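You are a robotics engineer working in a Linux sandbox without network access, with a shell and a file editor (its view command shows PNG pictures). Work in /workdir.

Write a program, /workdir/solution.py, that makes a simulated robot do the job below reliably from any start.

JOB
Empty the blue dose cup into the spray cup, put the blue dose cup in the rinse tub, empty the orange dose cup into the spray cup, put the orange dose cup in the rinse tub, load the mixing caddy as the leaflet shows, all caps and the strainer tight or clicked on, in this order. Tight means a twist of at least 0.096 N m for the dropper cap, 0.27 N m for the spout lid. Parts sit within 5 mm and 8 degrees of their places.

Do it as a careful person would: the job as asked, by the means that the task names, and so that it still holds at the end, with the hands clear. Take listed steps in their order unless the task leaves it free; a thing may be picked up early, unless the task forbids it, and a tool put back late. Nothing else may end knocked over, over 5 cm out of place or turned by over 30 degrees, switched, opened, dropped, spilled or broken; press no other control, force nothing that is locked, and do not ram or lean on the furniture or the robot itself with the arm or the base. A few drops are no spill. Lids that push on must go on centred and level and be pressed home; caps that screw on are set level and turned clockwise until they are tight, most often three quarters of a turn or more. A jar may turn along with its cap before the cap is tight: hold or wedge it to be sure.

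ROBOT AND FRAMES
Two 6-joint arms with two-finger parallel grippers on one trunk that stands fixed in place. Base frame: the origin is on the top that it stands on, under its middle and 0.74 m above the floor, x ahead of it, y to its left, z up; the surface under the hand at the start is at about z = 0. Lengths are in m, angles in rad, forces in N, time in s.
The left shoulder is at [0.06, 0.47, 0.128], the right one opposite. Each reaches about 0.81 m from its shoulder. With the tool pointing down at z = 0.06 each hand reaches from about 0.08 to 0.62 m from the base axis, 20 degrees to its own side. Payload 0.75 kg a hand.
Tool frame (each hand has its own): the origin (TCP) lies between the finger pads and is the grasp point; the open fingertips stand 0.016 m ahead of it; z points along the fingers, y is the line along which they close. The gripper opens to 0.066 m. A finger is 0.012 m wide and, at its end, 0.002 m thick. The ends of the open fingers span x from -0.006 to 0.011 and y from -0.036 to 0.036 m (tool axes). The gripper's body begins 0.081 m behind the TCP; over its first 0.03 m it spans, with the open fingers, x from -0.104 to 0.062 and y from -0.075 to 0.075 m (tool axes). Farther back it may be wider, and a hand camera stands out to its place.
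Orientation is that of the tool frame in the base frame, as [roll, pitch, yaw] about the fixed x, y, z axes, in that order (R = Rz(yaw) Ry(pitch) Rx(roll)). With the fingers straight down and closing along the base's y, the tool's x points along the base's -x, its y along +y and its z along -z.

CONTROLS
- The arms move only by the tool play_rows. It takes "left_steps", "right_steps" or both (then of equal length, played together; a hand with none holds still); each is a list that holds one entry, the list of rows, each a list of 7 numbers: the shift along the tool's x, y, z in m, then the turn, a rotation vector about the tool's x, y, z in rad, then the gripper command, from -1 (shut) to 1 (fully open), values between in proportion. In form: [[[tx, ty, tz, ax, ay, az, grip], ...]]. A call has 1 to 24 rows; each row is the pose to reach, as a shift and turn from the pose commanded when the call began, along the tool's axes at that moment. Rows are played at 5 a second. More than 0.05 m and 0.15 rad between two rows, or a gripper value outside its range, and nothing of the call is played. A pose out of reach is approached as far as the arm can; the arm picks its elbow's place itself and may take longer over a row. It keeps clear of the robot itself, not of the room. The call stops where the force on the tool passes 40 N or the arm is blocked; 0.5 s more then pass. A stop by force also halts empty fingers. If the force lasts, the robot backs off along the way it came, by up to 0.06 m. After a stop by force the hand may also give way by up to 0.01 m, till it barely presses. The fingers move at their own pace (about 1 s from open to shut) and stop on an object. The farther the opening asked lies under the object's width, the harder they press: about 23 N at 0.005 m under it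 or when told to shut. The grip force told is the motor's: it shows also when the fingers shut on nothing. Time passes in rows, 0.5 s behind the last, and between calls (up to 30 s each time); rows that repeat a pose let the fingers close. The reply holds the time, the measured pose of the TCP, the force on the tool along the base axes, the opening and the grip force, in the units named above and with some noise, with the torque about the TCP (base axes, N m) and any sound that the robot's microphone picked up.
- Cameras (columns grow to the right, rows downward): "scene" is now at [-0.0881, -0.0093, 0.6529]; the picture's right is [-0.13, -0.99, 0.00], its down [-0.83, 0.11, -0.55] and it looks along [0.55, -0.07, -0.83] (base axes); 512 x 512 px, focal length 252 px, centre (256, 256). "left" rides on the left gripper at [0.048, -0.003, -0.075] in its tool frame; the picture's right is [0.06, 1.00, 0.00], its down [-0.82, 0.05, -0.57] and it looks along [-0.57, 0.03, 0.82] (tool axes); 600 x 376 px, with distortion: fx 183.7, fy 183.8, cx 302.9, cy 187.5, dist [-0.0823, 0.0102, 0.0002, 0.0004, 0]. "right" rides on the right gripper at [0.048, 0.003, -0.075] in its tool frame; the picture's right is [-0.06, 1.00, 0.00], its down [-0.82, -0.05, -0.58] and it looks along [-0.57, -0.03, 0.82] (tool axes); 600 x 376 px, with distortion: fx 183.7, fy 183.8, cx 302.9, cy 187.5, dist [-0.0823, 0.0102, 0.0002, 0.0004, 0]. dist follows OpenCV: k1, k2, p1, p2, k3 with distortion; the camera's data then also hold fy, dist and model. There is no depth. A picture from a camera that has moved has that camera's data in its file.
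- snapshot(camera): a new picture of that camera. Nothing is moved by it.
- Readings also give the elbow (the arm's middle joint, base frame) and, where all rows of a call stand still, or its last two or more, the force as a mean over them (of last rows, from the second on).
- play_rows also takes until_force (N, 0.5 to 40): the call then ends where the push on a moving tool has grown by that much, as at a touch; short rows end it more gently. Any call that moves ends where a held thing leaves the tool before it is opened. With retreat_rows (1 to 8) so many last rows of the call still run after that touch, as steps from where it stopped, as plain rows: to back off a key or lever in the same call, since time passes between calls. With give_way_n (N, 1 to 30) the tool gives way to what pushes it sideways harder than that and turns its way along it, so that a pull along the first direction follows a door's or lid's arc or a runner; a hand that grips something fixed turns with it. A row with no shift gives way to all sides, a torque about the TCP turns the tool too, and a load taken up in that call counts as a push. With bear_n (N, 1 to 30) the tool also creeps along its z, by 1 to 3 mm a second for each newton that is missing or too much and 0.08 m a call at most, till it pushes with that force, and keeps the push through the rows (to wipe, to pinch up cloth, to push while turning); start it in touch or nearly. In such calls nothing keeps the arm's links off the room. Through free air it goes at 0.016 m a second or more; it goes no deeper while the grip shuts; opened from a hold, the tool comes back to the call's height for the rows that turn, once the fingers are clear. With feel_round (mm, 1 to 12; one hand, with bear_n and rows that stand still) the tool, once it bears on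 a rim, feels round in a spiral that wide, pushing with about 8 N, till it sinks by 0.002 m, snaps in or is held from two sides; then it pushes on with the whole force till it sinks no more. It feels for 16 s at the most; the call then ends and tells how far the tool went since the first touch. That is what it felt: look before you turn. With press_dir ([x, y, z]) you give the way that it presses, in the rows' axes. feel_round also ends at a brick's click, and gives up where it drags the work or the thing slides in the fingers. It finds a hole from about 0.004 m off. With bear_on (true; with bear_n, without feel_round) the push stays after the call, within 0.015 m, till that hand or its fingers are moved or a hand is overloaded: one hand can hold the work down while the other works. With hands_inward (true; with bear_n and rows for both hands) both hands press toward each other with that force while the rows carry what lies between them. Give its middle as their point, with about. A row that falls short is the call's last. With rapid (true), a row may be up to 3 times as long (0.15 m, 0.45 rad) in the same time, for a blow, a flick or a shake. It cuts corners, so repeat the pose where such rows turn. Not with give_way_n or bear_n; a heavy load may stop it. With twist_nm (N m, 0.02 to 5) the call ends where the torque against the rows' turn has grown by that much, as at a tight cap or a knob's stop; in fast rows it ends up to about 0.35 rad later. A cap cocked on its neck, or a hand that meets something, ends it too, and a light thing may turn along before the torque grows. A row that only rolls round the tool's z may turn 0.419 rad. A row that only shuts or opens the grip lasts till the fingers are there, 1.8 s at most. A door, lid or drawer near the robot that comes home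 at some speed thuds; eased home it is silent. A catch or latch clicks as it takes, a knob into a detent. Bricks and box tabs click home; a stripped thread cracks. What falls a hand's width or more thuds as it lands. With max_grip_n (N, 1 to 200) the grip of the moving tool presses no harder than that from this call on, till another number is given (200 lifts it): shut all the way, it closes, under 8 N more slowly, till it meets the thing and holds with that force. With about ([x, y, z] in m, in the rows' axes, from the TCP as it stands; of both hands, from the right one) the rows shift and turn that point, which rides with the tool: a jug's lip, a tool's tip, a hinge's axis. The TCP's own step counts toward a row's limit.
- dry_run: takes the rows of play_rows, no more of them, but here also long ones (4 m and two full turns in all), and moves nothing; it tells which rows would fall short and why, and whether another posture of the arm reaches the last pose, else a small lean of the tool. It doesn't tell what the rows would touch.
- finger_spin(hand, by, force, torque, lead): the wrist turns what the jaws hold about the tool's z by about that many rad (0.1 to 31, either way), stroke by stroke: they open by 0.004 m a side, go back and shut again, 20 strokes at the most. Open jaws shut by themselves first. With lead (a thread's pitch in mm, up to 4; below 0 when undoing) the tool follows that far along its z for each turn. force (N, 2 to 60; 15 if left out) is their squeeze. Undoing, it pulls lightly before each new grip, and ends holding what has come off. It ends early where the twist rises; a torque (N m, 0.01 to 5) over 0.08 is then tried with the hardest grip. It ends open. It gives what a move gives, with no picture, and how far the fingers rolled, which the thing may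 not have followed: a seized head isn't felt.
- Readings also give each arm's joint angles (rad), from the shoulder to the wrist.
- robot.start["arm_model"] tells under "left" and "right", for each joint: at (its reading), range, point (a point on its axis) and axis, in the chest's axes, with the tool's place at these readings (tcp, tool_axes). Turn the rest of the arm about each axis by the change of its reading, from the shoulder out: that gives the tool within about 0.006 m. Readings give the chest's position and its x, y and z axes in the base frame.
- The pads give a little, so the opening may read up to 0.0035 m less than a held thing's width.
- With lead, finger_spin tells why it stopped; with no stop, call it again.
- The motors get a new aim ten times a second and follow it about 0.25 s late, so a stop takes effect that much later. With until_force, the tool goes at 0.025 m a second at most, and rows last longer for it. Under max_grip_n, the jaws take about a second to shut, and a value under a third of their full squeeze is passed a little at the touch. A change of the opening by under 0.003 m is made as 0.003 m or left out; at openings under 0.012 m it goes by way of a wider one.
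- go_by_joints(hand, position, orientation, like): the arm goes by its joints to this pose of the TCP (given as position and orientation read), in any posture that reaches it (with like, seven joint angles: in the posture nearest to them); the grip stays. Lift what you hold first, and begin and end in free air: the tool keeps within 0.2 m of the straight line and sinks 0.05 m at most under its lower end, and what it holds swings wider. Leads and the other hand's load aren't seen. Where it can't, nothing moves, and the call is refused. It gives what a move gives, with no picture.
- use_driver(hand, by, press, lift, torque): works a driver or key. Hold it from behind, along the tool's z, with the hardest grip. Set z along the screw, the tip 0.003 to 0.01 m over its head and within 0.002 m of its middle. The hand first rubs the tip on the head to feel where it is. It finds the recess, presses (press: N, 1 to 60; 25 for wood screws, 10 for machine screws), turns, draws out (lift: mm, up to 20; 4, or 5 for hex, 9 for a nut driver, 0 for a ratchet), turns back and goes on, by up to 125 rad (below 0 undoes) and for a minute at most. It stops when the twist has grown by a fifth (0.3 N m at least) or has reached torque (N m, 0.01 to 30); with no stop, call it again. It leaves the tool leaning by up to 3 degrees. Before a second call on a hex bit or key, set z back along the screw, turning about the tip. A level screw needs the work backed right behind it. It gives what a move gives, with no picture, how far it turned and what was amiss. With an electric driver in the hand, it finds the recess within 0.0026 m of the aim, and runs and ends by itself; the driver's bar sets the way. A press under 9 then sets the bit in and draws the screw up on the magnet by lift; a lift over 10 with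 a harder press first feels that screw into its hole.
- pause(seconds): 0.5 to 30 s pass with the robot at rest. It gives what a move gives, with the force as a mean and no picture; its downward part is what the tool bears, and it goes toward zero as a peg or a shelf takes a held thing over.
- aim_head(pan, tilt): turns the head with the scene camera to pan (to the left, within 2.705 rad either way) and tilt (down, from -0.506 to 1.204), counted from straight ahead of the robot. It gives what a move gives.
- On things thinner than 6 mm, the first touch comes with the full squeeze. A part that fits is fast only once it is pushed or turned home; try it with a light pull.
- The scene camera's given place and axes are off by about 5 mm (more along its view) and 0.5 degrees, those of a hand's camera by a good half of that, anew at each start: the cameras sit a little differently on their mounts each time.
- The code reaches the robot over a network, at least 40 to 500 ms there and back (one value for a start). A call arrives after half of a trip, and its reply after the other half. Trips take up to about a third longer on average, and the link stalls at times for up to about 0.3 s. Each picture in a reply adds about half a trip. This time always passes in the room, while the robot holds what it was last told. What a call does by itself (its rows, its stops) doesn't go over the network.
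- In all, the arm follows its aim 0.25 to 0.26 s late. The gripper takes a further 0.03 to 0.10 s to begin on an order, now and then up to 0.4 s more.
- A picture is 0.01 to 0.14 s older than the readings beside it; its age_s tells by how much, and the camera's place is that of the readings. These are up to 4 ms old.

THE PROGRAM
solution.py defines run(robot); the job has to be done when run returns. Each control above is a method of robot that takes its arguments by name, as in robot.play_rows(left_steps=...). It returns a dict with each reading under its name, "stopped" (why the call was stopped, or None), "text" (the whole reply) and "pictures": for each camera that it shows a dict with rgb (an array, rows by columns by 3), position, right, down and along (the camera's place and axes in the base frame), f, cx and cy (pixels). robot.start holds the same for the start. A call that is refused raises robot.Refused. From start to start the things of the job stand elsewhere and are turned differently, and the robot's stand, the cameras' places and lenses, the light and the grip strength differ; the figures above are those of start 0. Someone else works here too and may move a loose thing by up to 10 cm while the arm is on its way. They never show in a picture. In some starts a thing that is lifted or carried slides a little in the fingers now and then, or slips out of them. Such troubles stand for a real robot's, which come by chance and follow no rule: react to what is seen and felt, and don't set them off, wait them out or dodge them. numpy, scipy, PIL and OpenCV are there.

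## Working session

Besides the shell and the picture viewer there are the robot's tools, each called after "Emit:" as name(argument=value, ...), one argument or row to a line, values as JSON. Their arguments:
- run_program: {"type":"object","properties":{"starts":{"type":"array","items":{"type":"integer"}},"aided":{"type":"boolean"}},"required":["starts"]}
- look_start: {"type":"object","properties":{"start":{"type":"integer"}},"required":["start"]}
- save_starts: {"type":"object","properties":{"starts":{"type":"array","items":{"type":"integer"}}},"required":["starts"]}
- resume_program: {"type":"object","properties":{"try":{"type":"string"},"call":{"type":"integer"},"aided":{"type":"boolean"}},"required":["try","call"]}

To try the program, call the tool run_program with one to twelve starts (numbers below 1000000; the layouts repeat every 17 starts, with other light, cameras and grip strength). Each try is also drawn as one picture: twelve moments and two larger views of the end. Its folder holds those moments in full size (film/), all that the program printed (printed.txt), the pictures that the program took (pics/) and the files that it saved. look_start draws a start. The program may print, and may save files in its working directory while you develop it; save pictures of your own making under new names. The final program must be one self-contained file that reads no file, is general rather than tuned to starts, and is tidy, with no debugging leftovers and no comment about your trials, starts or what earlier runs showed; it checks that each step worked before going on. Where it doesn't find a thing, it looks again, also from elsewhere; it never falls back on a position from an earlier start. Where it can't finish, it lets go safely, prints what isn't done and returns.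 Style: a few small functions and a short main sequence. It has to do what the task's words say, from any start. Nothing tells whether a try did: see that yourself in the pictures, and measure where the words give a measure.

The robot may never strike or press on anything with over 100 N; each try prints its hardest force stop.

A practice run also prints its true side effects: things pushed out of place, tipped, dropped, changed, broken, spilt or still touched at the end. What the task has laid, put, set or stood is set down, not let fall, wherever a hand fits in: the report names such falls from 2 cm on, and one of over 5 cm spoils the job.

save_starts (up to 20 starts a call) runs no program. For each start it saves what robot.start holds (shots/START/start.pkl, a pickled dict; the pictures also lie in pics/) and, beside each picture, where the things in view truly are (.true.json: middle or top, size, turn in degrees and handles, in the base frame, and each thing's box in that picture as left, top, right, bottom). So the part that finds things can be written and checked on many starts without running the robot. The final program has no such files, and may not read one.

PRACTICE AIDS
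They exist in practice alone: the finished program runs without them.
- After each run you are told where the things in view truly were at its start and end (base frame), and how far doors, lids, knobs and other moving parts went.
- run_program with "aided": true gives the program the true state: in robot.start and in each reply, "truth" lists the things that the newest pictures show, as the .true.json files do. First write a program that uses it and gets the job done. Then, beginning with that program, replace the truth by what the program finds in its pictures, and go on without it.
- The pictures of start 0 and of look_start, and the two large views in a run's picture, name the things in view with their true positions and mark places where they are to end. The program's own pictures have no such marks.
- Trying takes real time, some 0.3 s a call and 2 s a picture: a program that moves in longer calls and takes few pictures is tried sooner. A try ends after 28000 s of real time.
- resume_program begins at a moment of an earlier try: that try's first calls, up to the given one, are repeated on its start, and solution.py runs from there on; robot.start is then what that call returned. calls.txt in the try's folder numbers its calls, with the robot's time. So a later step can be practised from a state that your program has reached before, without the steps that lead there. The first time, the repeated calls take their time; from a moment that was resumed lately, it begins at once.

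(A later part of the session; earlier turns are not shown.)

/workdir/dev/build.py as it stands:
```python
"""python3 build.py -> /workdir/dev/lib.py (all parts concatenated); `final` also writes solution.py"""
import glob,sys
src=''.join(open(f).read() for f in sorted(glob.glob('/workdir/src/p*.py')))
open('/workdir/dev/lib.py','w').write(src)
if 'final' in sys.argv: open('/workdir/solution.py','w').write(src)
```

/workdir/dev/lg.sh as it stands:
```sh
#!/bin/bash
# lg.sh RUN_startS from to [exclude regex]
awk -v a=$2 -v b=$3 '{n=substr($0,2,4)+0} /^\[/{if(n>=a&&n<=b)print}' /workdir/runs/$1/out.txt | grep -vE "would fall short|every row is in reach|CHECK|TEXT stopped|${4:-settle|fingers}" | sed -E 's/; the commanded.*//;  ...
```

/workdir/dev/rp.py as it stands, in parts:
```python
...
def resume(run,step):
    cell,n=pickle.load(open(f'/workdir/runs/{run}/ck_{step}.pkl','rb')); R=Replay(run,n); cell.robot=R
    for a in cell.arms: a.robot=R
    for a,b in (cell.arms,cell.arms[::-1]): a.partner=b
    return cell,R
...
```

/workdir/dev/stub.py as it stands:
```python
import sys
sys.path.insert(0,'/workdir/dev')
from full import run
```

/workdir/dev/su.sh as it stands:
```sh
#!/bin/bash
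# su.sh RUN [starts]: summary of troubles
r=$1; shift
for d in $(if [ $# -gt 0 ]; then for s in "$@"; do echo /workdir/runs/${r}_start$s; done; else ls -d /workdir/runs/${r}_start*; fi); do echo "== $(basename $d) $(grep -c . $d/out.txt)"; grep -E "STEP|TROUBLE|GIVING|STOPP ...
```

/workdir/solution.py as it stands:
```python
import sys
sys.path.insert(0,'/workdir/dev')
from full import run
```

Emit:
run_program(
  starts=[97,100,105,107,108,109,110,111,112,113,114,115],
  aided=true,
)

```text
start 97: the program ran to its end; ended at 2242 s after 1043 calls; force stops 0; side effects: none; picture: runs/049_start97/film.png
truly, at the start (base frame, m): blue dose cup middle [0.561, 0.27, 0.022], turned 44.0 degrees; spray cup middle [0.26, 0.204, 0.049], turned 8.0 degrees; rinse tub inside top [0.297, 0.338, 0.004], turned -109.0 degrees; orange dose cup middle [0.316, 0.089, 0.03], turned -114.0 degrees; mixing caddy middle [0.349, -0.106, 0.016], turned -88.0 degrees; reducer dropper middle [0.56, -0.352, 0.026], turned 77.0 degrees; gloss dropper middle [0.333, -0.378, 0.067], turned -90.0 degrees; paint dropper middle [0.368, -0.468, 0.049], turned -111.0 degrees; dropper cap middle [0.465, -0.439, 0.01], turned -179.0 degrees; dropper cap middle [0.245, -0.295, 0.018], turned 90.0 degrees; dropper cap middle [0.472, 0.02, 0.01], turned -132.0 degrees; spout lid middle [0.451, 0.179, 0.025], turned 41.0 degrees; paint strainer middle [0.229, 0.039, 0.007], turned 140.0 degrees; dust cap middle [0.474, -0.066, 0.014], turned -34.0 degrees; cup board middle [0.336, 0.15, 0.004], turned -90.0 degrees; rinse tub middle [0.297, 0.338, 0.011], turned -109.0 degrees
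truly, at the end (base frame, m): blue dose cup middle [0.33, 0.326, 0.026], turned -106.0 degrees; spray cup middle [0.306, -0.106, 0.049], turned 21.0 degrees; rinse tub inside top [0.297, 0.338, 0.004], turned -109.0 degrees; orange dose cup middle [0.262, 0.349, 0.026], turned -150.0 degrees; mixing caddy middle [0.346, -0.104, 0.016], turned -89.0 degrees; reducer dropper middle [0.38, -0.025, 0.082], turned -99.0 degrees; gloss dropper middle [0.382, -0.108, 0.067], turned -54.0 degrees; paint dropper middle [0.385, -0.183, 0.057], turned -54.0 degrees; dropper cap middle [0.38, -0.025, 0.15], turned 74.0 degrees; dropper cap middle [0.382, -0.108, 0.12], turned -84.0 degrees; dropper cap middle [0.385, -0.183, 0.099], turned 33.0 degrees; spout lid middle [0.306, -0.106, 0.097], turned 23.0 degrees; dust cap middle [0.306, -0.106, 0.114], turned 10.0 degrees; rinse tub middle [0.297, 0.338, 0.011], turned -109.0 degrees; polishing cloth middle [0.338, -0.624, 0.017], its own corners [[0.347, -0.633, 0.001], [0.392, -0.538, 0.001], [0.364, -0.552, 0.034], [0.264, -0.756, 0.001]], 26% lying open; bottle board middle [0.336, -0.34, 0.004], turned -90.0 degrees
DONE 24
real 1815 cpu 222 calls 1031

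start 100: the program ran to its end; ended at 2444 s after 1049 calls; force stops 0; side effects: none; picture: runs/049_start100/film.png
truly, at the start (base frame, m): blue dose cup middle [0.561, 0.317, 0.022], turned -101.0 degrees; spray cup middle [0.426, 0.199, 0.049], turned -121.0 degrees; rinse tub inside top [0.286, 0.446, 0.004], turned -104.0 degrees; orange dose cup middle [0.263, 0.282, 0.03], turned 106.0 degrees; mixing caddy middle [0.336, 0.0, 0.016], turned -90.0 degrees; reducer dropper middle [0.511, -0.364, 0.074], turned 49.0 degrees; gloss dropper middle [0.333, -0.278, 0.067], turned -90.0 degrees; paint dropper middle [0.357, -0.397, 0.049], turned 13.0 degrees; dropper cap middle [0.068, -0.228, 0.01], turned 38.0 degrees; dropper cap middle [0.245, -0.195, 0.018], turned 90.0 degrees; dropper cap middle [0.202, -0.088, 0.01], turned -158.0 degrees; spout lid middle [0.19, 0.03, 0.017], turned -171.0 degrees; paint strainer middle [0.326, 0.199, 0.015], turned 73.0 degrees; dust cap middle [0.39, 0.339, 0.022], turned 21.0 degrees; polishing cloth middle [0.338, -0.524, 0.017], its own corners [[0.346, -0.533, 0.001], [0.391, -0.439, 0.001], [0.364, -0.452, 0.034], [0.264, -0.656, 0.001]], 26% lying open; cup board middle [0.318, 0.258, 0.004], turned -84.0 degrees
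truly, at the end (base frame, m): blue dose cup middle [0.32, 0.437, 0.026], turned 158.0 degrees; spray cup middle [0.296, 0.0, 0.049], turned -138.0 degrees; rinse tub inside top [0.286, 0.446, 0.004], turned -104.0 degrees; orange dose cup middle [0.252, 0.454, 0.026], turned 153.0 degrees; mixing caddy middle [0.336, 0.0, 0.016], turned -90.0 degrees; reducer dropper middle [0.373, 0.082, 0.082], turned 100.0 degrees; gloss dropper middle [0.373, -0.005, 0.067], turned -61.0 degrees; paint dropper middle [0.374, -0.08, 0.057], turned 58.0 degrees; dropper cap middle [0.373, 0.082, 0.15], turned -13.0 degrees; dropper cap middle [0.373, -0.005, 0.12], turned -86.0 degrees; dropper cap middle [0.374, -0.08, 0.099], turned 6.0 degrees; spout lid middle [0.296, 0.0, 0.097], turned -171.0 degrees; dust cap middle [0.296, 0.0, 0.114], turned -45.0 degrees; rinse tub middle [0.286, 0.446, 0.011], turned -104.0 degrees; polishing cloth middle [0.338, -0.524, 0.017], its own corners [[0.346, -0.533, 0.001], [0.391, -0.439, 0.001], [0.364, -0.452, 0.034], [0.264, -0.656, 0.001]], 26% lying open; cup board middle [0.318, 0.258, 0.004], turned -84.0 degrees
DONE 24
real 1966 cpu 210 calls 1049

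start 105: the program ran to its end; ended at 2079 s after 936 calls; force stops 0; side effects: none; picture: runs/049_start105/film.png
truly, at the start (base frame, m): blue dose cup middle [0.155, -0.057, 0.022], turned -28.0 degrees; spray cup middle [0.407, 0.3, 0.047], turned -110.0 degrees; rinse tub inside top [0.235, 0.391, 0.004], turned -108.0 degrees; orange dose cup middle [0.375, 0.162, 0.03], turned -159.0 degrees; mixing caddy middle [0.293, -0.058, 0.016], turned -89.0 degrees; reducer dropper middle [0.436, -0.394, 0.074], turned 93.0 degrees; gloss dropper middle [0.287, -0.329, 0.067], turned -88.0 degrees; paint dropper middle [0.258, -0.417, 0.049], turned 97.0 degrees; dropper cap middle [0.367, -0.232, 0.018], turned -48.0 degrees; dropper cap middle [0.197, -0.248, 0.018], turned 92.0 degrees; dropper cap middle [0.412, -0.097, 0.01], turned -30.0 degrees; spout lid middle [0.035, 0.177, 0.017], turned -90.0 degrees; paint strainer middle [0.32, 0.25, 0.015], turned 109.0 degrees; dust cap middle [0.108, 0.166, 0.014], turned -96.0 degrees; polishing cloth middle [0.288, -0.574, 0.017], its own corners [[0.296, -0.583, 0.001], [0.341, -0.489, 0.001], [0.314, -0.502, 0.034], [0.214, -0.706, 0.001]], 26% lying open; cup board middle [0.297, 0.203, 0.004], turned -94.0 degrees
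truly, at the end (base frame, m): blue dose cup middle [0.268, 0.381, 0.026], turned -58.0 degrees; spray cup middle [0.257, -0.056, 0.049], turned 124.0 degrees; rinse tub inside top [0.235, 0.39, 0.004], turned -107.0 degrees; orange dose cup middle [0.202, 0.401, 0.026], turned 168.0 degrees; mixing caddy middle [0.293, -0.056, 0.016], turned -89.0 degrees; reducer dropper middle [0.33, 0.024, 0.082], turned 141.0 degrees; gloss dropper middle [0.33, -0.06, 0.067], turned -59.0 degrees; paint dropper middle [0.332, -0.135, 0.057], turned 134.0 degrees; dropper cap middle [0.33, 0.024, 0.15], turned 154.0 degrees; dropper cap middle [0.33, -0.06, 0.12], turned -83.0 degrees; dropper cap middle [0.332, -0.135, 0.099], turned 179.0 degrees; spout lid middle [0.257, -0.056, 0.097], turned -49.0 degrees; dust cap middle [0.257, -0.056, 0.114], turned -116.0 degrees; polishing cloth middle [0.288, -0.574, 0.017], its own corners [[0.296, -0.583, 0.001], [0.341, -0.489, 0.001], [0.314, -0.502, 0.034], [0.214, -0.706, 0.001]], 26% lying open; rinse tub middle [0.235, 0.39, 0.011], turned -107.0 degrees; bottle board middle [0.289, -0.29, 0.004], turned -88.0 degrees
DONE 24
real 1724 cpu 191 calls 933

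start 107: the program ran to its end; ended at 2615 s after 1075 calls; force stops 0; side effects: none; picture: runs/049_start107/film.png
truly, at the start (base frame, m): blue dose cup middle [0.536, 0.324, 0.022], turned 68.0 degrees; spray cup middle [0.196, 0.014, 0.041], turned -21.0 degrees; rinse tub inside top [0.303, 0.438, 0.004], turned -85.0 degrees; orange dose cup middle [0.436, 0.225, 0.03], turned 19.0 degrees; mixing caddy middle [0.336, 0.0, 0.016], turned -90.0 degrees; reducer dropper middle [0.094, -0.103, 0.074], turned -43.0 degrees; gloss dropper middle [0.333, -0.278, 0.067], turned -90.0 degrees; paint dropper middle [0.104, -0.321, 0.049], turned -3.0 degrees; dropper cap middle [0.452, -0.124, 0.01], turned 53.0 degrees; dropper cap middle [0.245, -0.195, 0.018], turned 90.0 degrees; dropper cap middle [0.312, -0.206, 0.018], turned -49.0 degrees; spout lid middle [0.446, 0.303, 0.025], turned -166.0 degrees; paint strainer middle [0.182, 0.37, 0.007], turned 176.0 degrees; dust cap middle [0.337, 0.37, 0.014], turned 0.0 degrees; polishing cloth middle [0.338, -0.524, 0.017], its own corners [[0.346, -0.533, 0.001], [0.391, -0.439, 0.001], [0.364, -0.452, 0.034], [0.264, -0.656, 0.001]], 26% lying open; cup board middle [0.336, 0.25, 0.004], turned -90.0 degrees
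truly, at the end (base frame, m): blue dose cup middle [0.34, 0.441, 0.026], turned -47.0 degrees; spray cup middle [0.297, 0.001, 0.049], turned -4.0 degrees; rinse tub inside top [0.303, 0.438, 0.004], turned -85.0 degrees; orange dose cup middle [0.269, 0.435, 0.026], turned 49.0 degrees; mixing caddy middle [0.336, 0.001, 0.016], turned -90.0 degrees; reducer dropper middle [0.374, 0.081, 0.082], turned 16.0 degrees; gloss dropper middle [0.375, -0.004, 0.067], turned -69.0 degrees; paint dropper middle [0.374, -0.079, 0.057], turned -15.0 degrees; dropper cap middle [0.374, 0.081, 0.15], turned 170.0 degrees; dropper cap middle [0.375, -0.004, 0.12], turned -81.0 degrees; dropper cap middle [0.374, -0.079, 0.099], turned 142.0 degrees; spout lid middle [0.297, 0.001, 0.097], turned 166.0 degrees; dust cap middle [0.297, 0.001, 0.114], turned -2.0 degrees; polishing cloth middle [0.338, -0.524, 0.017], its own corners [[0.346, -0.533, 0.001], [0.391, -0.439, 0.001], [0.364, -0.452, 0.034], [0.264, -0.656, 0.001]], 26% lying open; rinse tub middle [0.303, 0.438, 0.011], turned -85.0 degrees; cup board middle [0.336, 0.25, 0.004], turned -90.0 degrees
DONE 24
real 2165 cpu 226 calls 1075

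start 108: the program ran to its end; ended at 2968 s after 1222 calls; force stops 0; side effects: none; picture: runs/049_start108/film.png
truly, at the start (base frame, m): blue dose cup middle [0.492, 0.224, 0.022], turned 177.0 degrees; spray cup middle [0.252, 0.128, 0.049], turned 71.0 degrees; rinse tub inside top [0.288, 0.386, 0.004], turned -101.0 degrees; orange dose cup middle [0.466, 0.339, 0.022], turned 6.0 degrees; mixing caddy middle [0.336, -0.05, 0.016], turned -90.0 degrees; reducer dropper middle [0.568, -0.334, 0.025], turned 93.0 degrees; gloss dropper middle [0.333, -0.328, 0.067], turned -90.0 degrees; paint dropper middle [0.133, -0.346, 0.018], turned 91.0 degrees; dropper cap middle [0.381, -0.267, 0.018], turned 168.0 degrees; dropper cap middle [0.245, -0.245, 0.018], turned 90.0 degrees; dropper cap middle [0.465, -0.094, 0.01], turned -177.0 degrees; spout lid middle [0.153, 0.199, 0.021], turned -4.0 degrees; paint strainer middle [0.26, 0.276, 0.015], turned -112.0 degrees; dust cap middle [0.304, 0.28, 0.022], turned -84.0 degrees; polishing cloth middle [0.338, -0.574, 0.017], its own corners [[0.346, -0.583, 0.001], [0.391, -0.489, 0.001], [0.364, -0.502, 0.034], [0.264, -0.706, 0.001]], 26% lying open; cup board middle [0.307, 0.204, 0.004], turned -95.0 degrees
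truly, at the end (base frame, m): blue dose cup middle [0.323, 0.379, 0.026], turned -101.0 degrees; spray cup middle [0.297, -0.048, 0.049], turned 87.0 degrees; rinse tub inside top [0.288, 0.386, 0.004], turned -101.0 degrees; orange dose cup middle [0.255, 0.393, 0.026], turned 67.0 degrees; mixing caddy middle [0.336, -0.049, 0.016], turned -90.0 degrees; reducer dropper middle [0.375, 0.032, 0.082], turned -77.0 degrees; gloss dropper middle [0.375, -0.055, 0.067], turned -71.0 degrees; paint dropper middle [0.374, -0.13, 0.057], turned 100.0 degrees; dropper cap middle [0.375, 0.032, 0.15], turned -135.0 degrees; dropper cap middle [0.375, -0.055, 0.12], turned -77.0 degrees; dropper cap middle [0.374, -0.13, 0.099], turned 21.0 degrees; spout lid middle [0.297, -0.048, 0.097], turned -27.0 degrees; dust cap middle [0.297, -0.048, 0.114], turned -131.0 degrees; rinse tub middle [0.288, 0.386, 0.011], turned -101.0 degrees; polishing cloth middle [0.338, -0.574, 0.017], its own corners [[0.346, -0.583, 0.001], [0.391, -0.489, 0.001], [0.364, -0.502, 0.034], [0.264, -0.706, 0.001]], 26% lying open; bottle board middle [0.336, -0.29, 0.004], turned -90.0 degrees
DONE 24
real 2379 cpu 381 calls 1222

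start 109: the program ran to its end; ended at 2405 s after 1131 calls; force stops 0; side effects: none; picture: runs/049_start109/film.png
truly, at the start (base frame, m): blue dose cup middle [0.383, 0.274, 0.03], turned -16.0 degrees; spray cup middle [0.287, 0.316, 0.049], turned -54.0 degrees; rinse tub inside top [0.309, 0.422, 0.004], turned -86.0 degrees; orange dose cup middle [0.078, 0.328, 0.022], turned -22.0 degrees; mixing caddy middle [0.336, 0.0, 0.016], turned -90.0 degrees; reducer dropper middle [0.465, -0.134, 0.074], turned 28.0 degrees; gloss dropper middle [0.333, -0.278, 0.067], turned -90.0 degrees; paint dropper middle [0.283, -0.38, 0.049], turned 37.0 degrees; dropper cap middle [0.472, 0.059, 0.01], turned 53.0 degrees; dropper cap middle [0.245, -0.195, 0.018], turned 90.0 degrees; dropper cap middle [0.164, -0.152, 0.01], turned 158.0 degrees; spout lid middle [0.049, 0.167, 0.017], turned 6.0 degrees; paint strainer middle [0.483, 0.243, 0.007], turned -94.0 degrees; dust cap middle [0.19, 0.097, 0.014], turned 159.0 degrees; polishing cloth middle [0.338, -0.524, 0.017], its own corners [[0.346, -0.533, 0.001], [0.391, -0.439, 0.001], [0.364, -0.452, 0.034], [0.264, -0.656, 0.001]], 26% lying open; cup board middle [0.336, 0.25, 0.004], turned -90.0 degrees
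truly, at the end (base frame, m): blue dose cup middle [0.345, 0.425, 0.026], turned -29.0 degrees; spray cup middle [0.298, 0.001, 0.049], turned -76.0 degrees; rinse tub inside top [0.309, 0.422, 0.004], turned -86.0 degrees; orange dose cup middle [0.274, 0.42, 0.026], turned 63.0 degrees; mixing caddy middle [0.336, 0.0, 0.016], turned -90.0 degrees; reducer dropper middle [0.375, 0.08, 0.082], turned 48.0 degrees; gloss dropper middle [0.373, -0.006, 0.067], turned -67.0 degrees; paint dropper middle [0.373, -0.081, 0.057], turned 62.0 degrees; dropper cap middle [0.375, 0.08, 0.15], turned -128.0 degrees; dropper cap middle [0.373, -0.006, 0.12], turned -132.0 degrees; dropper cap middle [0.373, -0.081, 0.099], turned -34.0 degrees; spout lid middle [0.298, 0.001, 0.097], turned -52.0 degrees; dust cap middle [0.298, 0.001, 0.114], turned 168.0 degrees; polishing cloth middle [0.338, -0.524, 0.017], its own corners [[0.346, -0.533, 0.001], [0.391, -0.439, 0.001], [0.364, -0.452, 0.034], [0.264, -0.656, 0.001]], 26% lying open; rinse tub middle [0.309, 0.422, 0.011], turned -86.0 degrees; cup board middle [0.336, 0.25, 0.004], turned -90.0 degrees
DONE 24
real 1925 cpu 221 calls 1126

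start 110: the program ran to its end; ended at 2294 s after 1042 calls; force stops 0; side effects: none; picture: runs/049_start110/film.png
truly, at the start (base frame, m): blue dose cup middle [0.531, 0.206, 0.022], turned -82.0 degrees; spray cup middle [0.155, -0.042, 0.041], turned -68.0 degrees; rinse tub inside top [0.275, 0.308, 0.004], turned -91.0 degrees; orange dose cup middle [0.077, 0.126, 0.022], turned 84.0 degrees; mixing caddy middle [0.286, -0.1, 0.016], turned -90.0 degrees; reducer dropper middle [0.425, -0.068, 0.074], turned 111.0 degrees; gloss dropper middle [0.283, -0.378, 0.067], turned -90.0 degrees; paint dropper middle [0.185, -0.474, 0.049], turned 2.0 degrees; dropper cap middle [0.503, -0.362, 0.01], turned 11.0 degrees; dropper cap middle [0.195, -0.295, 0.018], turned 90.0 degrees; dropper cap middle [0.428, 0.019, 0.01], turned 162.0 degrees; spout lid middle [0.156, 0.145, 0.024], turned 100.0 degrees; paint strainer middle [0.384, 0.069, 0.015], turned 143.0 degrees; dust cap middle [0.307, 0.202, 0.022], turned -26.0 degrees; cup board middle [0.286, 0.15, 0.004], turned -90.0 degrees; polishing cloth middle [0.288, -0.624, 0.017], its own corners [[0.296, -0.633, 0.001], [0.341, -0.539, 0.001], [0.314, -0.552, 0.034], [0.214, -0.756, 0.001]], 26% lying open
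truly, at the end (base frame, m): blue dose cup middle [0.31, 0.307, 0.026], turned 150.0 degrees; spray cup middle [0.246, -0.099, 0.049], turned -130.0 degrees; rinse tub inside top [0.275, 0.308, 0.004], turned -91.0 degrees; orange dose cup middle [0.241, 0.311, 0.026], turned 44.0 degrees; mixing caddy middle [0.285, -0.1, 0.016], turned -90.0 degrees; reducer dropper middle [0.322, -0.02, 0.082], turned 123.0 degrees; gloss dropper middle [0.322, -0.104, 0.067], turned -59.0 degrees; paint dropper middle [0.322, -0.181, 0.057], turned 52.0 degrees; dropper cap middle [0.322, -0.02, 0.15], turned 159.0 degrees; dropper cap middle [0.322, -0.104, 0.12], turned -86.0 degrees; dropper cap middle [0.322, -0.181, 0.099], turned -18.0 degrees; spout lid middle [0.246, -0.099, 0.097], turned -143.0 degrees; dust cap middle [0.246, -0.099, 0.114], turned 173.0 degrees; polishing cloth middle [0.288, -0.624, 0.017], its own corners [[0.296, -0.633, 0.001], [0.341, -0.539, 0.001], [0.314, -0.552, 0.034], [0.214, -0.756, 0.001]], 26% lying open; bottle board middle [0.286, -0.34, 0.004], turned -90.0 degrees; rinse tub middle [0.275, 0.308, 0.011], turned -91.0 degrees
DONE 24
real 1932 cpu 233 calls 1030

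start 111: the program ran to its end; ended at 2340 s after 1026 calls; force stops 0; side effects: none; picture: runs/049_start111/film.png
truly, at the start (base frame, m): blue dose cup middle [0.59, 0.233, 0.022], turned -22.0 degrees; spray cup middle [0.306, 0.196, 0.049], turned -55.0 degrees; rinse tub inside top [0.332, 0.443, 0.004], turned -85.0 degrees; orange dose cup middle [0.333, 0.334, 0.03], turned -120.0 degrees; mixing caddy middle [0.326, -0.002, 0.016], turned -88.0 degrees; reducer dropper middle [0.13, -0.168, 0.074], turned -170.0 degrees; gloss dropper middle [0.333, -0.278, 0.067], turned -90.0 degrees; paint dropper middle [0.235, -0.345, 0.049], turned 10.0 degrees; dropper cap middle [0.206, 0.093, 0.01], turned -84.0 degrees; dropper cap middle [0.245, -0.195, 0.018], turned 90.0 degrees; dropper cap middle [0.441, -0.151, 0.014], turned -153.0 degrees; spout lid middle [0.405, 0.206, 0.025], turned -70.0 degrees; paint strainer middle [0.215, 0.252, 0.015], turned 1.0 degrees; dust cap middle [0.449, 0.033, 0.014], turned -54.0 degrees; polishing cloth middle [0.338, -0.524, 0.017], its own corners [[0.346, -0.533, 0.001], [0.391, -0.439, 0.001], [0.364, -0.452, 0.034], [0.264, -0.656, 0.001]], 26% lying open; cup board middle [0.329, 0.246, 0.004], turned -89.0 degrees
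truly, at the end (base frame, m): blue dose cup middle [0.368, 0.445, 0.026], turned -126.0 degrees; spray cup middle [0.288, -0.003, 0.049], turned -71.0 degrees; rinse tub inside top [0.332, 0.443, 0.004], turned -85.0 degrees; orange dose cup middle [0.297, 0.44, 0.026], turned -89.0 degrees; mixing caddy middle [0.326, -0.002, 0.016], turned -88.0 degrees; reducer dropper middle [0.362, 0.079, 0.082], turned 169.0 degrees; gloss dropper middle [0.363, -0.006, 0.067], turned -67.0 degrees; paint dropper middle [0.368, -0.082, 0.057], turned 24.0 degrees; dropper cap middle [0.362, 0.079, 0.15], turned 91.0 degrees; dropper cap middle [0.363, -0.006, 0.12], turned -47.0 degrees; dropper cap middle [0.368, -0.082, 0.099], turned -18.0 degrees; spout lid middle [0.288, -0.003, 0.097], turned -107.0 degrees; dust cap middle [0.288, -0.003, 0.114], turned -15.0 degrees; polishing cloth middle [0.338, -0.524, 0.017], its own corners [[0.346, -0.533, 0.001], [0.391, -0.439, 0.001], [0.364, -0.452, 0.034], [0.264, -0.656, 0.001]], 26% lying open; rinse tub middle [0.332, 0.443, 0.011], turned -85.0 degrees; cup board middle [0.329, 0.246, 0.004], turned -89.0 degrees
DONE 24
real 1886 cpu 234 calls 1020

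start 112: the program ran to its end; ended at 2755 s after 1110 calls; force stops 0; side effects: none; picture: runs/049_start112/film.png
truly, at the start (base frame, m): blue dose cup middle [0.439, 0.059, 0.022], turned -101.0 degrees; spray cup middle [0.243, 0.152, 0.049], turned 12.0 degrees; rinse tub inside top [0.264, 0.374, 0.004], turned -92.0 degrees; orange dose cup middle [0.109, 0.166, 0.022], turned 114.0 degrees; mixing caddy middle [0.297, -0.037, 0.016], turned -88.0 degrees; reducer dropper middle [0.368, -0.299, 0.082], turned 57.0 degrees; gloss dropper middle [0.297, -0.327, 0.067], turned -94.0 degrees; paint dropper middle [0.065, -0.313, 0.049], turned 170.0 degrees; dropper cap middle [0.206, -0.303, 0.018], turned 31.0 degrees; dropper cap middle [0.215, -0.238, 0.018], turned 86.0 degrees; dropper cap middle [0.455, 0.005, 0.01], turned -14.0 degrees; spout lid middle [0.138, 0.053, 0.017], turned 76.0 degrees; paint strainer middle [0.297, 0.281, 0.015], turned 4.0 degrees; dust cap middle [0.133, 0.234, 0.018], turned -65.0 degrees; polishing cloth middle [0.288, -0.574, 0.017], its own corners [[0.296, -0.583, 0.001], [0.341, -0.489, 0.001], [0.314, -0.502, 0.034], [0.214, -0.706, 0.001]], 26% lying open; cup board middle [0.275, 0.21, 0.004], turned -85.0 degrees
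truly, at the end (base frame, m): blue dose cup middle [0.301, 0.373, 0.026], turned 119.0 degrees; spray cup middle [0.258, -0.038, 0.049], turned 39.0 degrees; rinse tub inside top [0.264, 0.374, 0.004], turned -92.0 degrees; orange dose cup middle [0.229, 0.376, 0.026], turned 179.0 degrees; mixing caddy middle [0.297, -0.038, 0.016], turned -88.0 degrees; reducer dropper middle [0.332, 0.044, 0.082], turned 95.0 degrees; gloss dropper middle [0.334, -0.042, 0.067], turned -64.0 degrees; paint dropper middle [0.337, -0.117, 0.057], turned 136.0 degrees; dropper cap middle [0.332, 0.044, 0.15], turned -56.0 degrees; dropper cap middle [0.334, -0.042, 0.12], turned -138.0 degrees; dropper cap middle [0.337, -0.117, 0.099], turned 157.0 degrees; spout lid middle [0.258, -0.038, 0.097], turned 59.0 degrees; dust cap middle [0.258, -0.038, 0.114], turned 34.0 degrees; polishing cloth middle [0.288, -0.574, 0.017], its own corners [[0.296, -0.583, 0.001], [0.341, -0.489, 0.001], [0.314, -0.502, 0.034], [0.214, -0.706, 0.001]], 26% lying open; rinse tub middle [0.264, 0.374, 0.011], turned -92.0 degrees; bottle board middle [0.303, -0.289, 0.004], turned -94.0 degrees
DONE 24
real 2263 cpu 318 calls 1110

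start 113: the program ran to its end; ended at 2385 s after 969 calls; force stops 0; side effects: none; picture: runs/049_start113/film.png
truly, at the start (base frame, m): blue dose cup middle [0.443, 0.248, 0.03], turned 162.0 degrees; spray cup middle [0.535, 0.338, 0.041], turned -111.0 degrees; rinse tub inside top [0.28, 0.426, 0.004], turned -78.0 degrees; orange dose cup middle [0.152, 0.289, 0.022], turned 1.0 degrees; mixing caddy middle [0.34, -0.008, 0.016], turned -90.0 degrees; reducer dropper middle [0.451, -0.307, 0.082], turned 175.0 degrees; gloss dropper middle [0.329, -0.282, 0.067], turned -90.0 degrees; paint dropper middle [0.268, -0.343, 0.049], turned -97.0 degrees; dropper cap middle [0.463, -0.212, 0.015], turned 29.0 degrees; dropper cap middle [0.241, -0.199, 0.018], turned 90.0 degrees; dropper cap middle [0.392, -0.177, 0.018], turned -91.0 degrees; spout lid middle [0.274, 0.23, 0.025], turned 145.0 degrees; paint strainer middle [0.164, 0.218, 0.007], turned 154.0 degrees; dust cap middle [0.188, 0.067, 0.014], turned -157.0 degrees; polishing cloth middle [0.338, -0.524, 0.017], its own corners [[0.346, -0.533, 0.001], [0.391, -0.439, 0.001], [0.364, -0.452, 0.034], [0.264, -0.656, 0.001]], 26% lying open; cup board middle [0.324, 0.257, 0.004], turned -90.0 degrees
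truly, at the end (base frame, m): blue dose cup middle [0.312, 0.433, 0.026], turned -136.0 degrees; spray cup middle [0.3, -0.008, 0.049], turned -139.0 degrees; rinse tub inside top [0.28, 0.426, 0.004], turned -78.0 degrees; orange dose cup middle [0.245, 0.419, 0.026], turned 79.0 degrees; mixing caddy middle [0.34, -0.007, 0.016], turned -90.0 degrees; reducer dropper middle [0.379, 0.074, 0.082], turned -148.0 degrees; gloss dropper middle [0.378, -0.013, 0.067], turned -68.0 degrees; paint dropper middle [0.376, -0.088, 0.057], turned -76.0 degrees; dropper cap middle [0.379, 0.074, 0.15], turned -116.0 degrees; dropper cap middle [0.378, -0.013, 0.12], turned 173.0 degrees; dropper cap middle [0.376, -0.088, 0.099], turned 98.0 degrees; spout lid middle [0.3, -0.008, 0.097], turned 140.0 degrees; dust cap middle [0.3, -0.008, 0.114], turned -159.0 degrees; polishing cloth middle [0.338, -0.524, 0.017], its own corners [[0.346, -0.533, 0.001], [0.391, -0.439, 0.001], [0.364, -0.452, 0.034], [0.264, -0.656, 0.001]], 26% lying open; rinse tub middle [0.28, 0.426, 0.011], turned -78.0 degrees; cup board middle [0.324, 0.257, 0.004], turned -90.0 degrees
DONE 24
real 1871 cpu 209 calls 966

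start 114: the program ran to its end; ended at 2536 s after 1139 calls; force stops 0; side effects: none; picture: runs/049_start114/film.png
truly, at the start (base frame, m): blue dose cup middle [0.561, 0.27, 0.022], turned 44.0 degrees; spray cup middle [0.26, 0.204, 0.049], turned 8.0 degrees; rinse tub inside top [0.297, 0.338, 0.004], turned -109.0 degrees; orange dose cup middle [0.316, 0.089, 0.03], turned -114.0 degrees; mixing caddy middle [0.349, -0.106, 0.016], turned -88.0 degrees; reducer dropper middle [0.56, -0.353, 0.026], turned 77.0 degrees; gloss dropper middle [0.333, -0.378, 0.067], turned -90.0 degrees; paint dropper middle [0.368, -0.469, 0.049], turned -111.0 degrees; dropper cap middle [0.465, -0.439, 0.01], turned -180.0 degrees; dropper cap middle [0.245, -0.295, 0.018], turned 90.0 degrees; dropper cap middle [0.472, 0.02, 0.01], turned -132.0 degrees; spout lid middle [0.451, 0.179, 0.025], turned 41.0 degrees; paint strainer middle [0.229, 0.039, 0.007], turned 140.0 degrees; dust cap middle [0.474, -0.066, 0.014], turned -34.0 degrees; cup board middle [0.336, 0.15, 0.004], turned -90.0 degrees; polishing cloth middle [0.338, -0.624, 0.017], its own corners [[0.346, -0.633, 0.001], [0.391, -0.539, 0.001], [0.364, -0.552, 0.034], [0.264, -0.756, 0.001]], 26% lying open
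truly, at the end (base frame, m): blue dose cup middle [0.332, 0.327, 0.026], turned -106.0 degrees; spray cup middle [0.249, -0.12, 0.049], turned 34.0 degrees; rinse tub inside top [0.297, 0.338, 0.004], turned -109.0 degrees; orange dose cup middle [0.264, 0.349, 0.026], turned -161.0 degrees; mixing caddy middle [0.286, -0.123, 0.016], turned -92.0 degrees; reducer dropper middle [0.328, -0.043, 0.082], turned -82.0 degrees; gloss dropper middle [0.324, -0.13, 0.067], turned -53.0 degrees; paint dropper middle [0.322, -0.203, 0.057], turned -9.0 degrees; dropper cap middle [0.328, -0.043, 0.15], turned 83.0 degrees; dropper cap middle [0.324, -0.13, 0.12], turned -77.0 degrees; dropper cap middle [0.322, -0.203, 0.099], turned 29.0 degrees; spout lid middle [0.249, -0.12, 0.097], turned -25.0 degrees; dust cap middle [0.249, -0.12, 0.114], turned -16.0 degrees; rinse tub middle [0.297, 0.338, 0.011], turned -109.0 degrees; polishing cloth middle [0.338, -0.624, 0.017], its own corners [[0.346, -0.633, 0.001], [0.391, -0.539, 0.001], [0.364, -0.552, 0.034], [0.264, -0.756, 0.001]], 26% lying open; bottle board middle [0.336, -0.34, 0.004], turned -90.0 degrees
DONE 24
real 2125 cpu 278 calls 1125

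start 115: the program ran to its end; ended at 2579 s after 1011 calls; force stops 0; side effects: none; picture: runs/049_start115/film.png
truly, at the start (base frame, m): blue dose cup middle [0.325, 0.273, 0.03], turned 38.0 degrees; spray cup middle [0.164, 0.168, 0.041], turned 179.0 degrees; rinse tub inside top [0.283, 0.386, 0.004], turned -83.0 degrees; orange dose cup middle [0.464, 0.099, 0.022], turned 124.0 degrees; mixing caddy middle [0.333, -0.054, 0.016], turned -88.0 degrees; reducer dropper middle [0.455, -0.495, 0.026], turned -179.0 degrees; gloss dropper middle [0.333, -0.328, 0.067], turned -90.0 degrees; paint dropper middle [0.206, -0.43, 0.049], turned 150.0 degrees; dropper cap middle [0.503, -0.32, 0.01], turned 65.0 degrees; dropper cap middle [0.245, -0.245, 0.018], turned 90.0 degrees; dropper cap middle [0.169, -0.137, 0.01], turned -106.0 degrees; spout lid middle [0.407, 0.203, 0.025], turned -5.0 degrees; paint strainer middle [0.516, 0.3, 0.007], turned 89.0 degrees; dust cap middle [0.203, -0.035, 0.014], turned -92.0 degrees; polishing cloth middle [0.338, -0.574, 0.017], its own corners [[0.346, -0.583, 0.001], [0.391, -0.489, 0.001], [0.364, -0.502, 0.034], [0.264, -0.706, 0.001]], 26% lying open; cup board middle [0.316, 0.192, 0.004], turned -91.0 degrees
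truly, at the end (base frame, m): blue dose cup middle [0.317, 0.391, 0.026], turned 29.0 degrees; spray cup middle [0.296, -0.057, 0.049], turned -155.0 degrees; rinse tub inside top [0.283, 0.386, 0.004], turned -83.0 degrees; orange dose cup middle [0.248, 0.381, 0.026], turned -38.0 degrees; mixing caddy middle [0.333, -0.055, 0.016], turned -88.0 degrees; reducer dropper middle [0.368, 0.027, 0.082], turned -52.0 degrees; gloss dropper middle [0.372, -0.058, 0.067], turned -65.0 degrees; paint dropper middle [0.375, -0.133, 0.057], turned -141.0 degrees; dropper cap middle [0.368, 0.027, 0.15], turned -62.0 degrees; dropper cap middle [0.372, -0.058, 0.12], turned -104.0 degrees; dropper cap middle [0.375, -0.133, 0.099], turned 57.0 degrees; spout lid middle [0.296, -0.057, 0.097], turned -32.0 degrees; dust cap middle [0.296, -0.057, 0.114], turned -66.0 degrees; rinse tub middle [0.283, 0.386, 0.011], turned -83.0 degrees; polishing cloth middle [0.338, -0.574, 0.017], its own corners [[0.346, -0.583, 0.001], [0.391, -0.489, 0.001], [0.364, -0.502, 0.034], [0.264, -0.706, 0.001]], 26% lying open; bottle board middle [0.336, -0.29, 0.004], turned -90.0 degrees
DONE 24
real 1961 cpu 217 calls 989
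```

```bash
cd /workdir/dev; export OMP_NUM_THREADS=1; python3 build.py final; cp ../solution.py ../bak/solution_049.py; bash su.sh 049 | grep -v "DONE\|STEP 23"; grep -n "caddy" ../runs/049_start114/out.txt | grep -i "reconsidered\|TROUBLE" | cut -c1-170; grep -o "caddy:[0-9]*([0-9][0-9]\.[0-9],[0-9.]*)" ../runs/049_start114/out.txt
```

```text
== 049_start100 772
== 049_start105 749
== 049_start107 862
== 049_start108 951
== 049_start109 854
[ 252] STEP 6 put the paint in the caddy
   [ 267] TROUBLE the paint slides in the fingers
== 049_start110 822
== 049_start111 783
== 049_start112 905
== 049_start113 758
== 049_start114 889
[ 814] STEP 14 screw the spout lid on the spray cup
   [ 833] TROUBLE the spout lid slides in the fingers
[ 969] STEP 16 click the strainer in
   [ 978] TROUBLE the right arm cannot bring the strainer to its place
== 049_start115 810
[ 277] STEP 7 screw the orange cap on the reducer
   [ 279] TROUBLE the orange cap is not where it was
== 049_start97 802
117:[ 118]   reconsidered caddy [ 0.354 -0.102  0.   ] 0 -> [ 0.29  -0.119  0.   ] 0
```

```bash
cd /workdir/dev; export OMP_NUM_THREADS=1; W=150 bash lg.sh 049_start114 92 122 "settle|fingers|HOLDS|^\[ *[0-9]+\] +->"; python3 - <<'E'
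from rp import *
cell,R=resume('049_start114',0)
p=None
for n,(name,k,r) in enumerate(R.log[:125]):
    for x in r.get('truth') or []:
        if isinstance(x,dict) and x.get('name')=='mixing caddy':
            c=x['centre']
            if c!=p: print(n,name,c,r.get('clock')); p=c
for n in range(100,116):
    r=R.log[n][2]; print(n,R.log[n][0],r.get('left_position'),r.get('right_position'))
E
```

```text
[ 92] look left 
[ 94] look left 
[ 94] INSPECTED spout lid 0.97 agree 0.97 rate 0.47 [-6.2 -5.2 -0.3]
[ 94] find spray cup
[ 94] inspect spray cup
[ 96] look left caddy:0
[ 98] look left caddy:4
[ 98] INSPECTED spray cup 0.89 agree 0.89 rate 0.81 [-5.3 -5.7 -0.6]
[ 98] find blue dose cup
[ 98] inspect blue dose cup
[ 100] look left 
[ 102] look left 
[ 102] INSPECTED blue dose cup 0.79 agree 0.79 rate 0.95 [-8. -7.2 0.1]
[ 102] FOUND caddy:[ 0.354 -0.102 0.016],0 cup_boa:[0.342 0.155 0.004],0 bot_boa:[ 0.341 -0.336 0.004],0 rin_tub:[0.302 0.345 0.011],0 leafl:[ 0.655 -
[ 102] GAPS reduc:[-5.7 -3.3 -0.1],90/89.9 gloss:[-4.4 -3.4 -0.2],0/0.1 paint:[-4.1 -3.2 0.4],0/0.1 spr_cup:[-5.3 -5.7 -0.6],0/0.1 blu_dos:[-8. -7.2 0
[ 102] STEP 0 empty the blue dose cup real 333
[ 102] find caddy
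[ 103] inspect caddy
[ 105] look right caddy:2
[ 107] look right caddy:8 strai:47
[ 107] INSPECTED caddy 0.05 agree 0.05 rate -0.14 [-69. -21.2 -0. ]
[ 111] look right caddy:3
[ 113] look right caddy:3
[ 116] look right caddy:7 strai:62(8.9,20.7)
[ 118] look right caddy:3 strai:71(0.8,2.7)
[ 118] reconsidered caddy [ 0.354 -0.102 0. ] 0 -> [ 0.29 -0.119 0. ] 0
[ 118] inspect caddy
[ 120] look right 
[ 122] look right 
[ 122] INSPECTED caddy 0.99 agree 0.99 rate 0.92 [-5.5 -4.5 -0. ]
0 start [0.349, -0.106, 0.016] 0.0
70 play_rows [0.285, -0.123, 0.016] 184.2
100 snapshot None None
101 play_rows [0.5267, 0.2515, 0.1157] [0.2722, -0.4687, 0.3349]
102 snapshot None None
103 play_rows [0.2732, 0.472, 0.333] [0.2722, -0.4687, 0.3349]
104 play_rows [0.273, 0.4722, 0.3332] [0.3669, -0.2486, 0.2177]
105 snapshot None None
106 play_rows [0.2728, 0.4722, 0.3332] [0.3487, -0.2323, 0.2269]
107 snapshot None None
108 play_rows [0.2722, 0.472, 0.3328] [0.2719, -0.4703, 0.3332]
109 snapshot None None
110 play_rows [0.2721, 0.4719, 0.3327] [0.3659, -0.2442, 0.2082]
111 snapshot None None
112 play_rows [0.2719, 0.4718, 0.3327] [0.3495, -0.2585, 0.1999]
113 snapshot None None
114 play_rows [0.2717, 0.4717, 0.3328] [0.349, -0.2325, 0.2123]
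115 play_rows [0.2717, 0.4717, 0.3328] [0.349, -0.2256, 0.2188]
```

```bash
cd /workdir/dev; export OMP_NUM_THREADS=1; python3 - <<'E'
from rp import *
cell,R=resume('049_start114',0)
for n in range(64,73):
    r=R.log[n][2]; print(n,R.log[n][0],r.get('left_position'),r.get('right_position'),[x['centre'] for x in r.get('truth') or [] if x.get('name')=='mixing caddy'])
E
cp stub.py ../solution.py
```

```text
64 play_rows [0.2717, 0.4685, 0.3328] [0.2769, -0.3286, 0.0932] [[0.349, -0.106, 0.016]]
65 snapshot None None [[0.349, -0.106, 0.016]]
66 play_rows [0.2717, 0.4685, 0.3328] [0.2589, -0.3199, 0.1054] [[0.349, -0.106, 0.016]]
67 snapshot None None [[0.349, -0.106, 0.016]]
68 play_rows [0.2717, 0.4685, 0.3328] [0.2576, -0.3186, 0.1047] [[0.349, -0.106, 0.016]]
69 snapshot None None [[0.349, -0.106, 0.016]]
70 play_rows [0.2717, 0.4685, 0.3328] [0.4567, -0.1279, 0.0738] [[0.285, -0.123, 0.016]]
71 snapshot None None [[0.285, -0.123, 0.016]]
72 play_rows [0.2717, 0.4685, 0.3328] [0.4641, -0.1073, 0.0915] [[0.285, -0.123, 0.016]]
```

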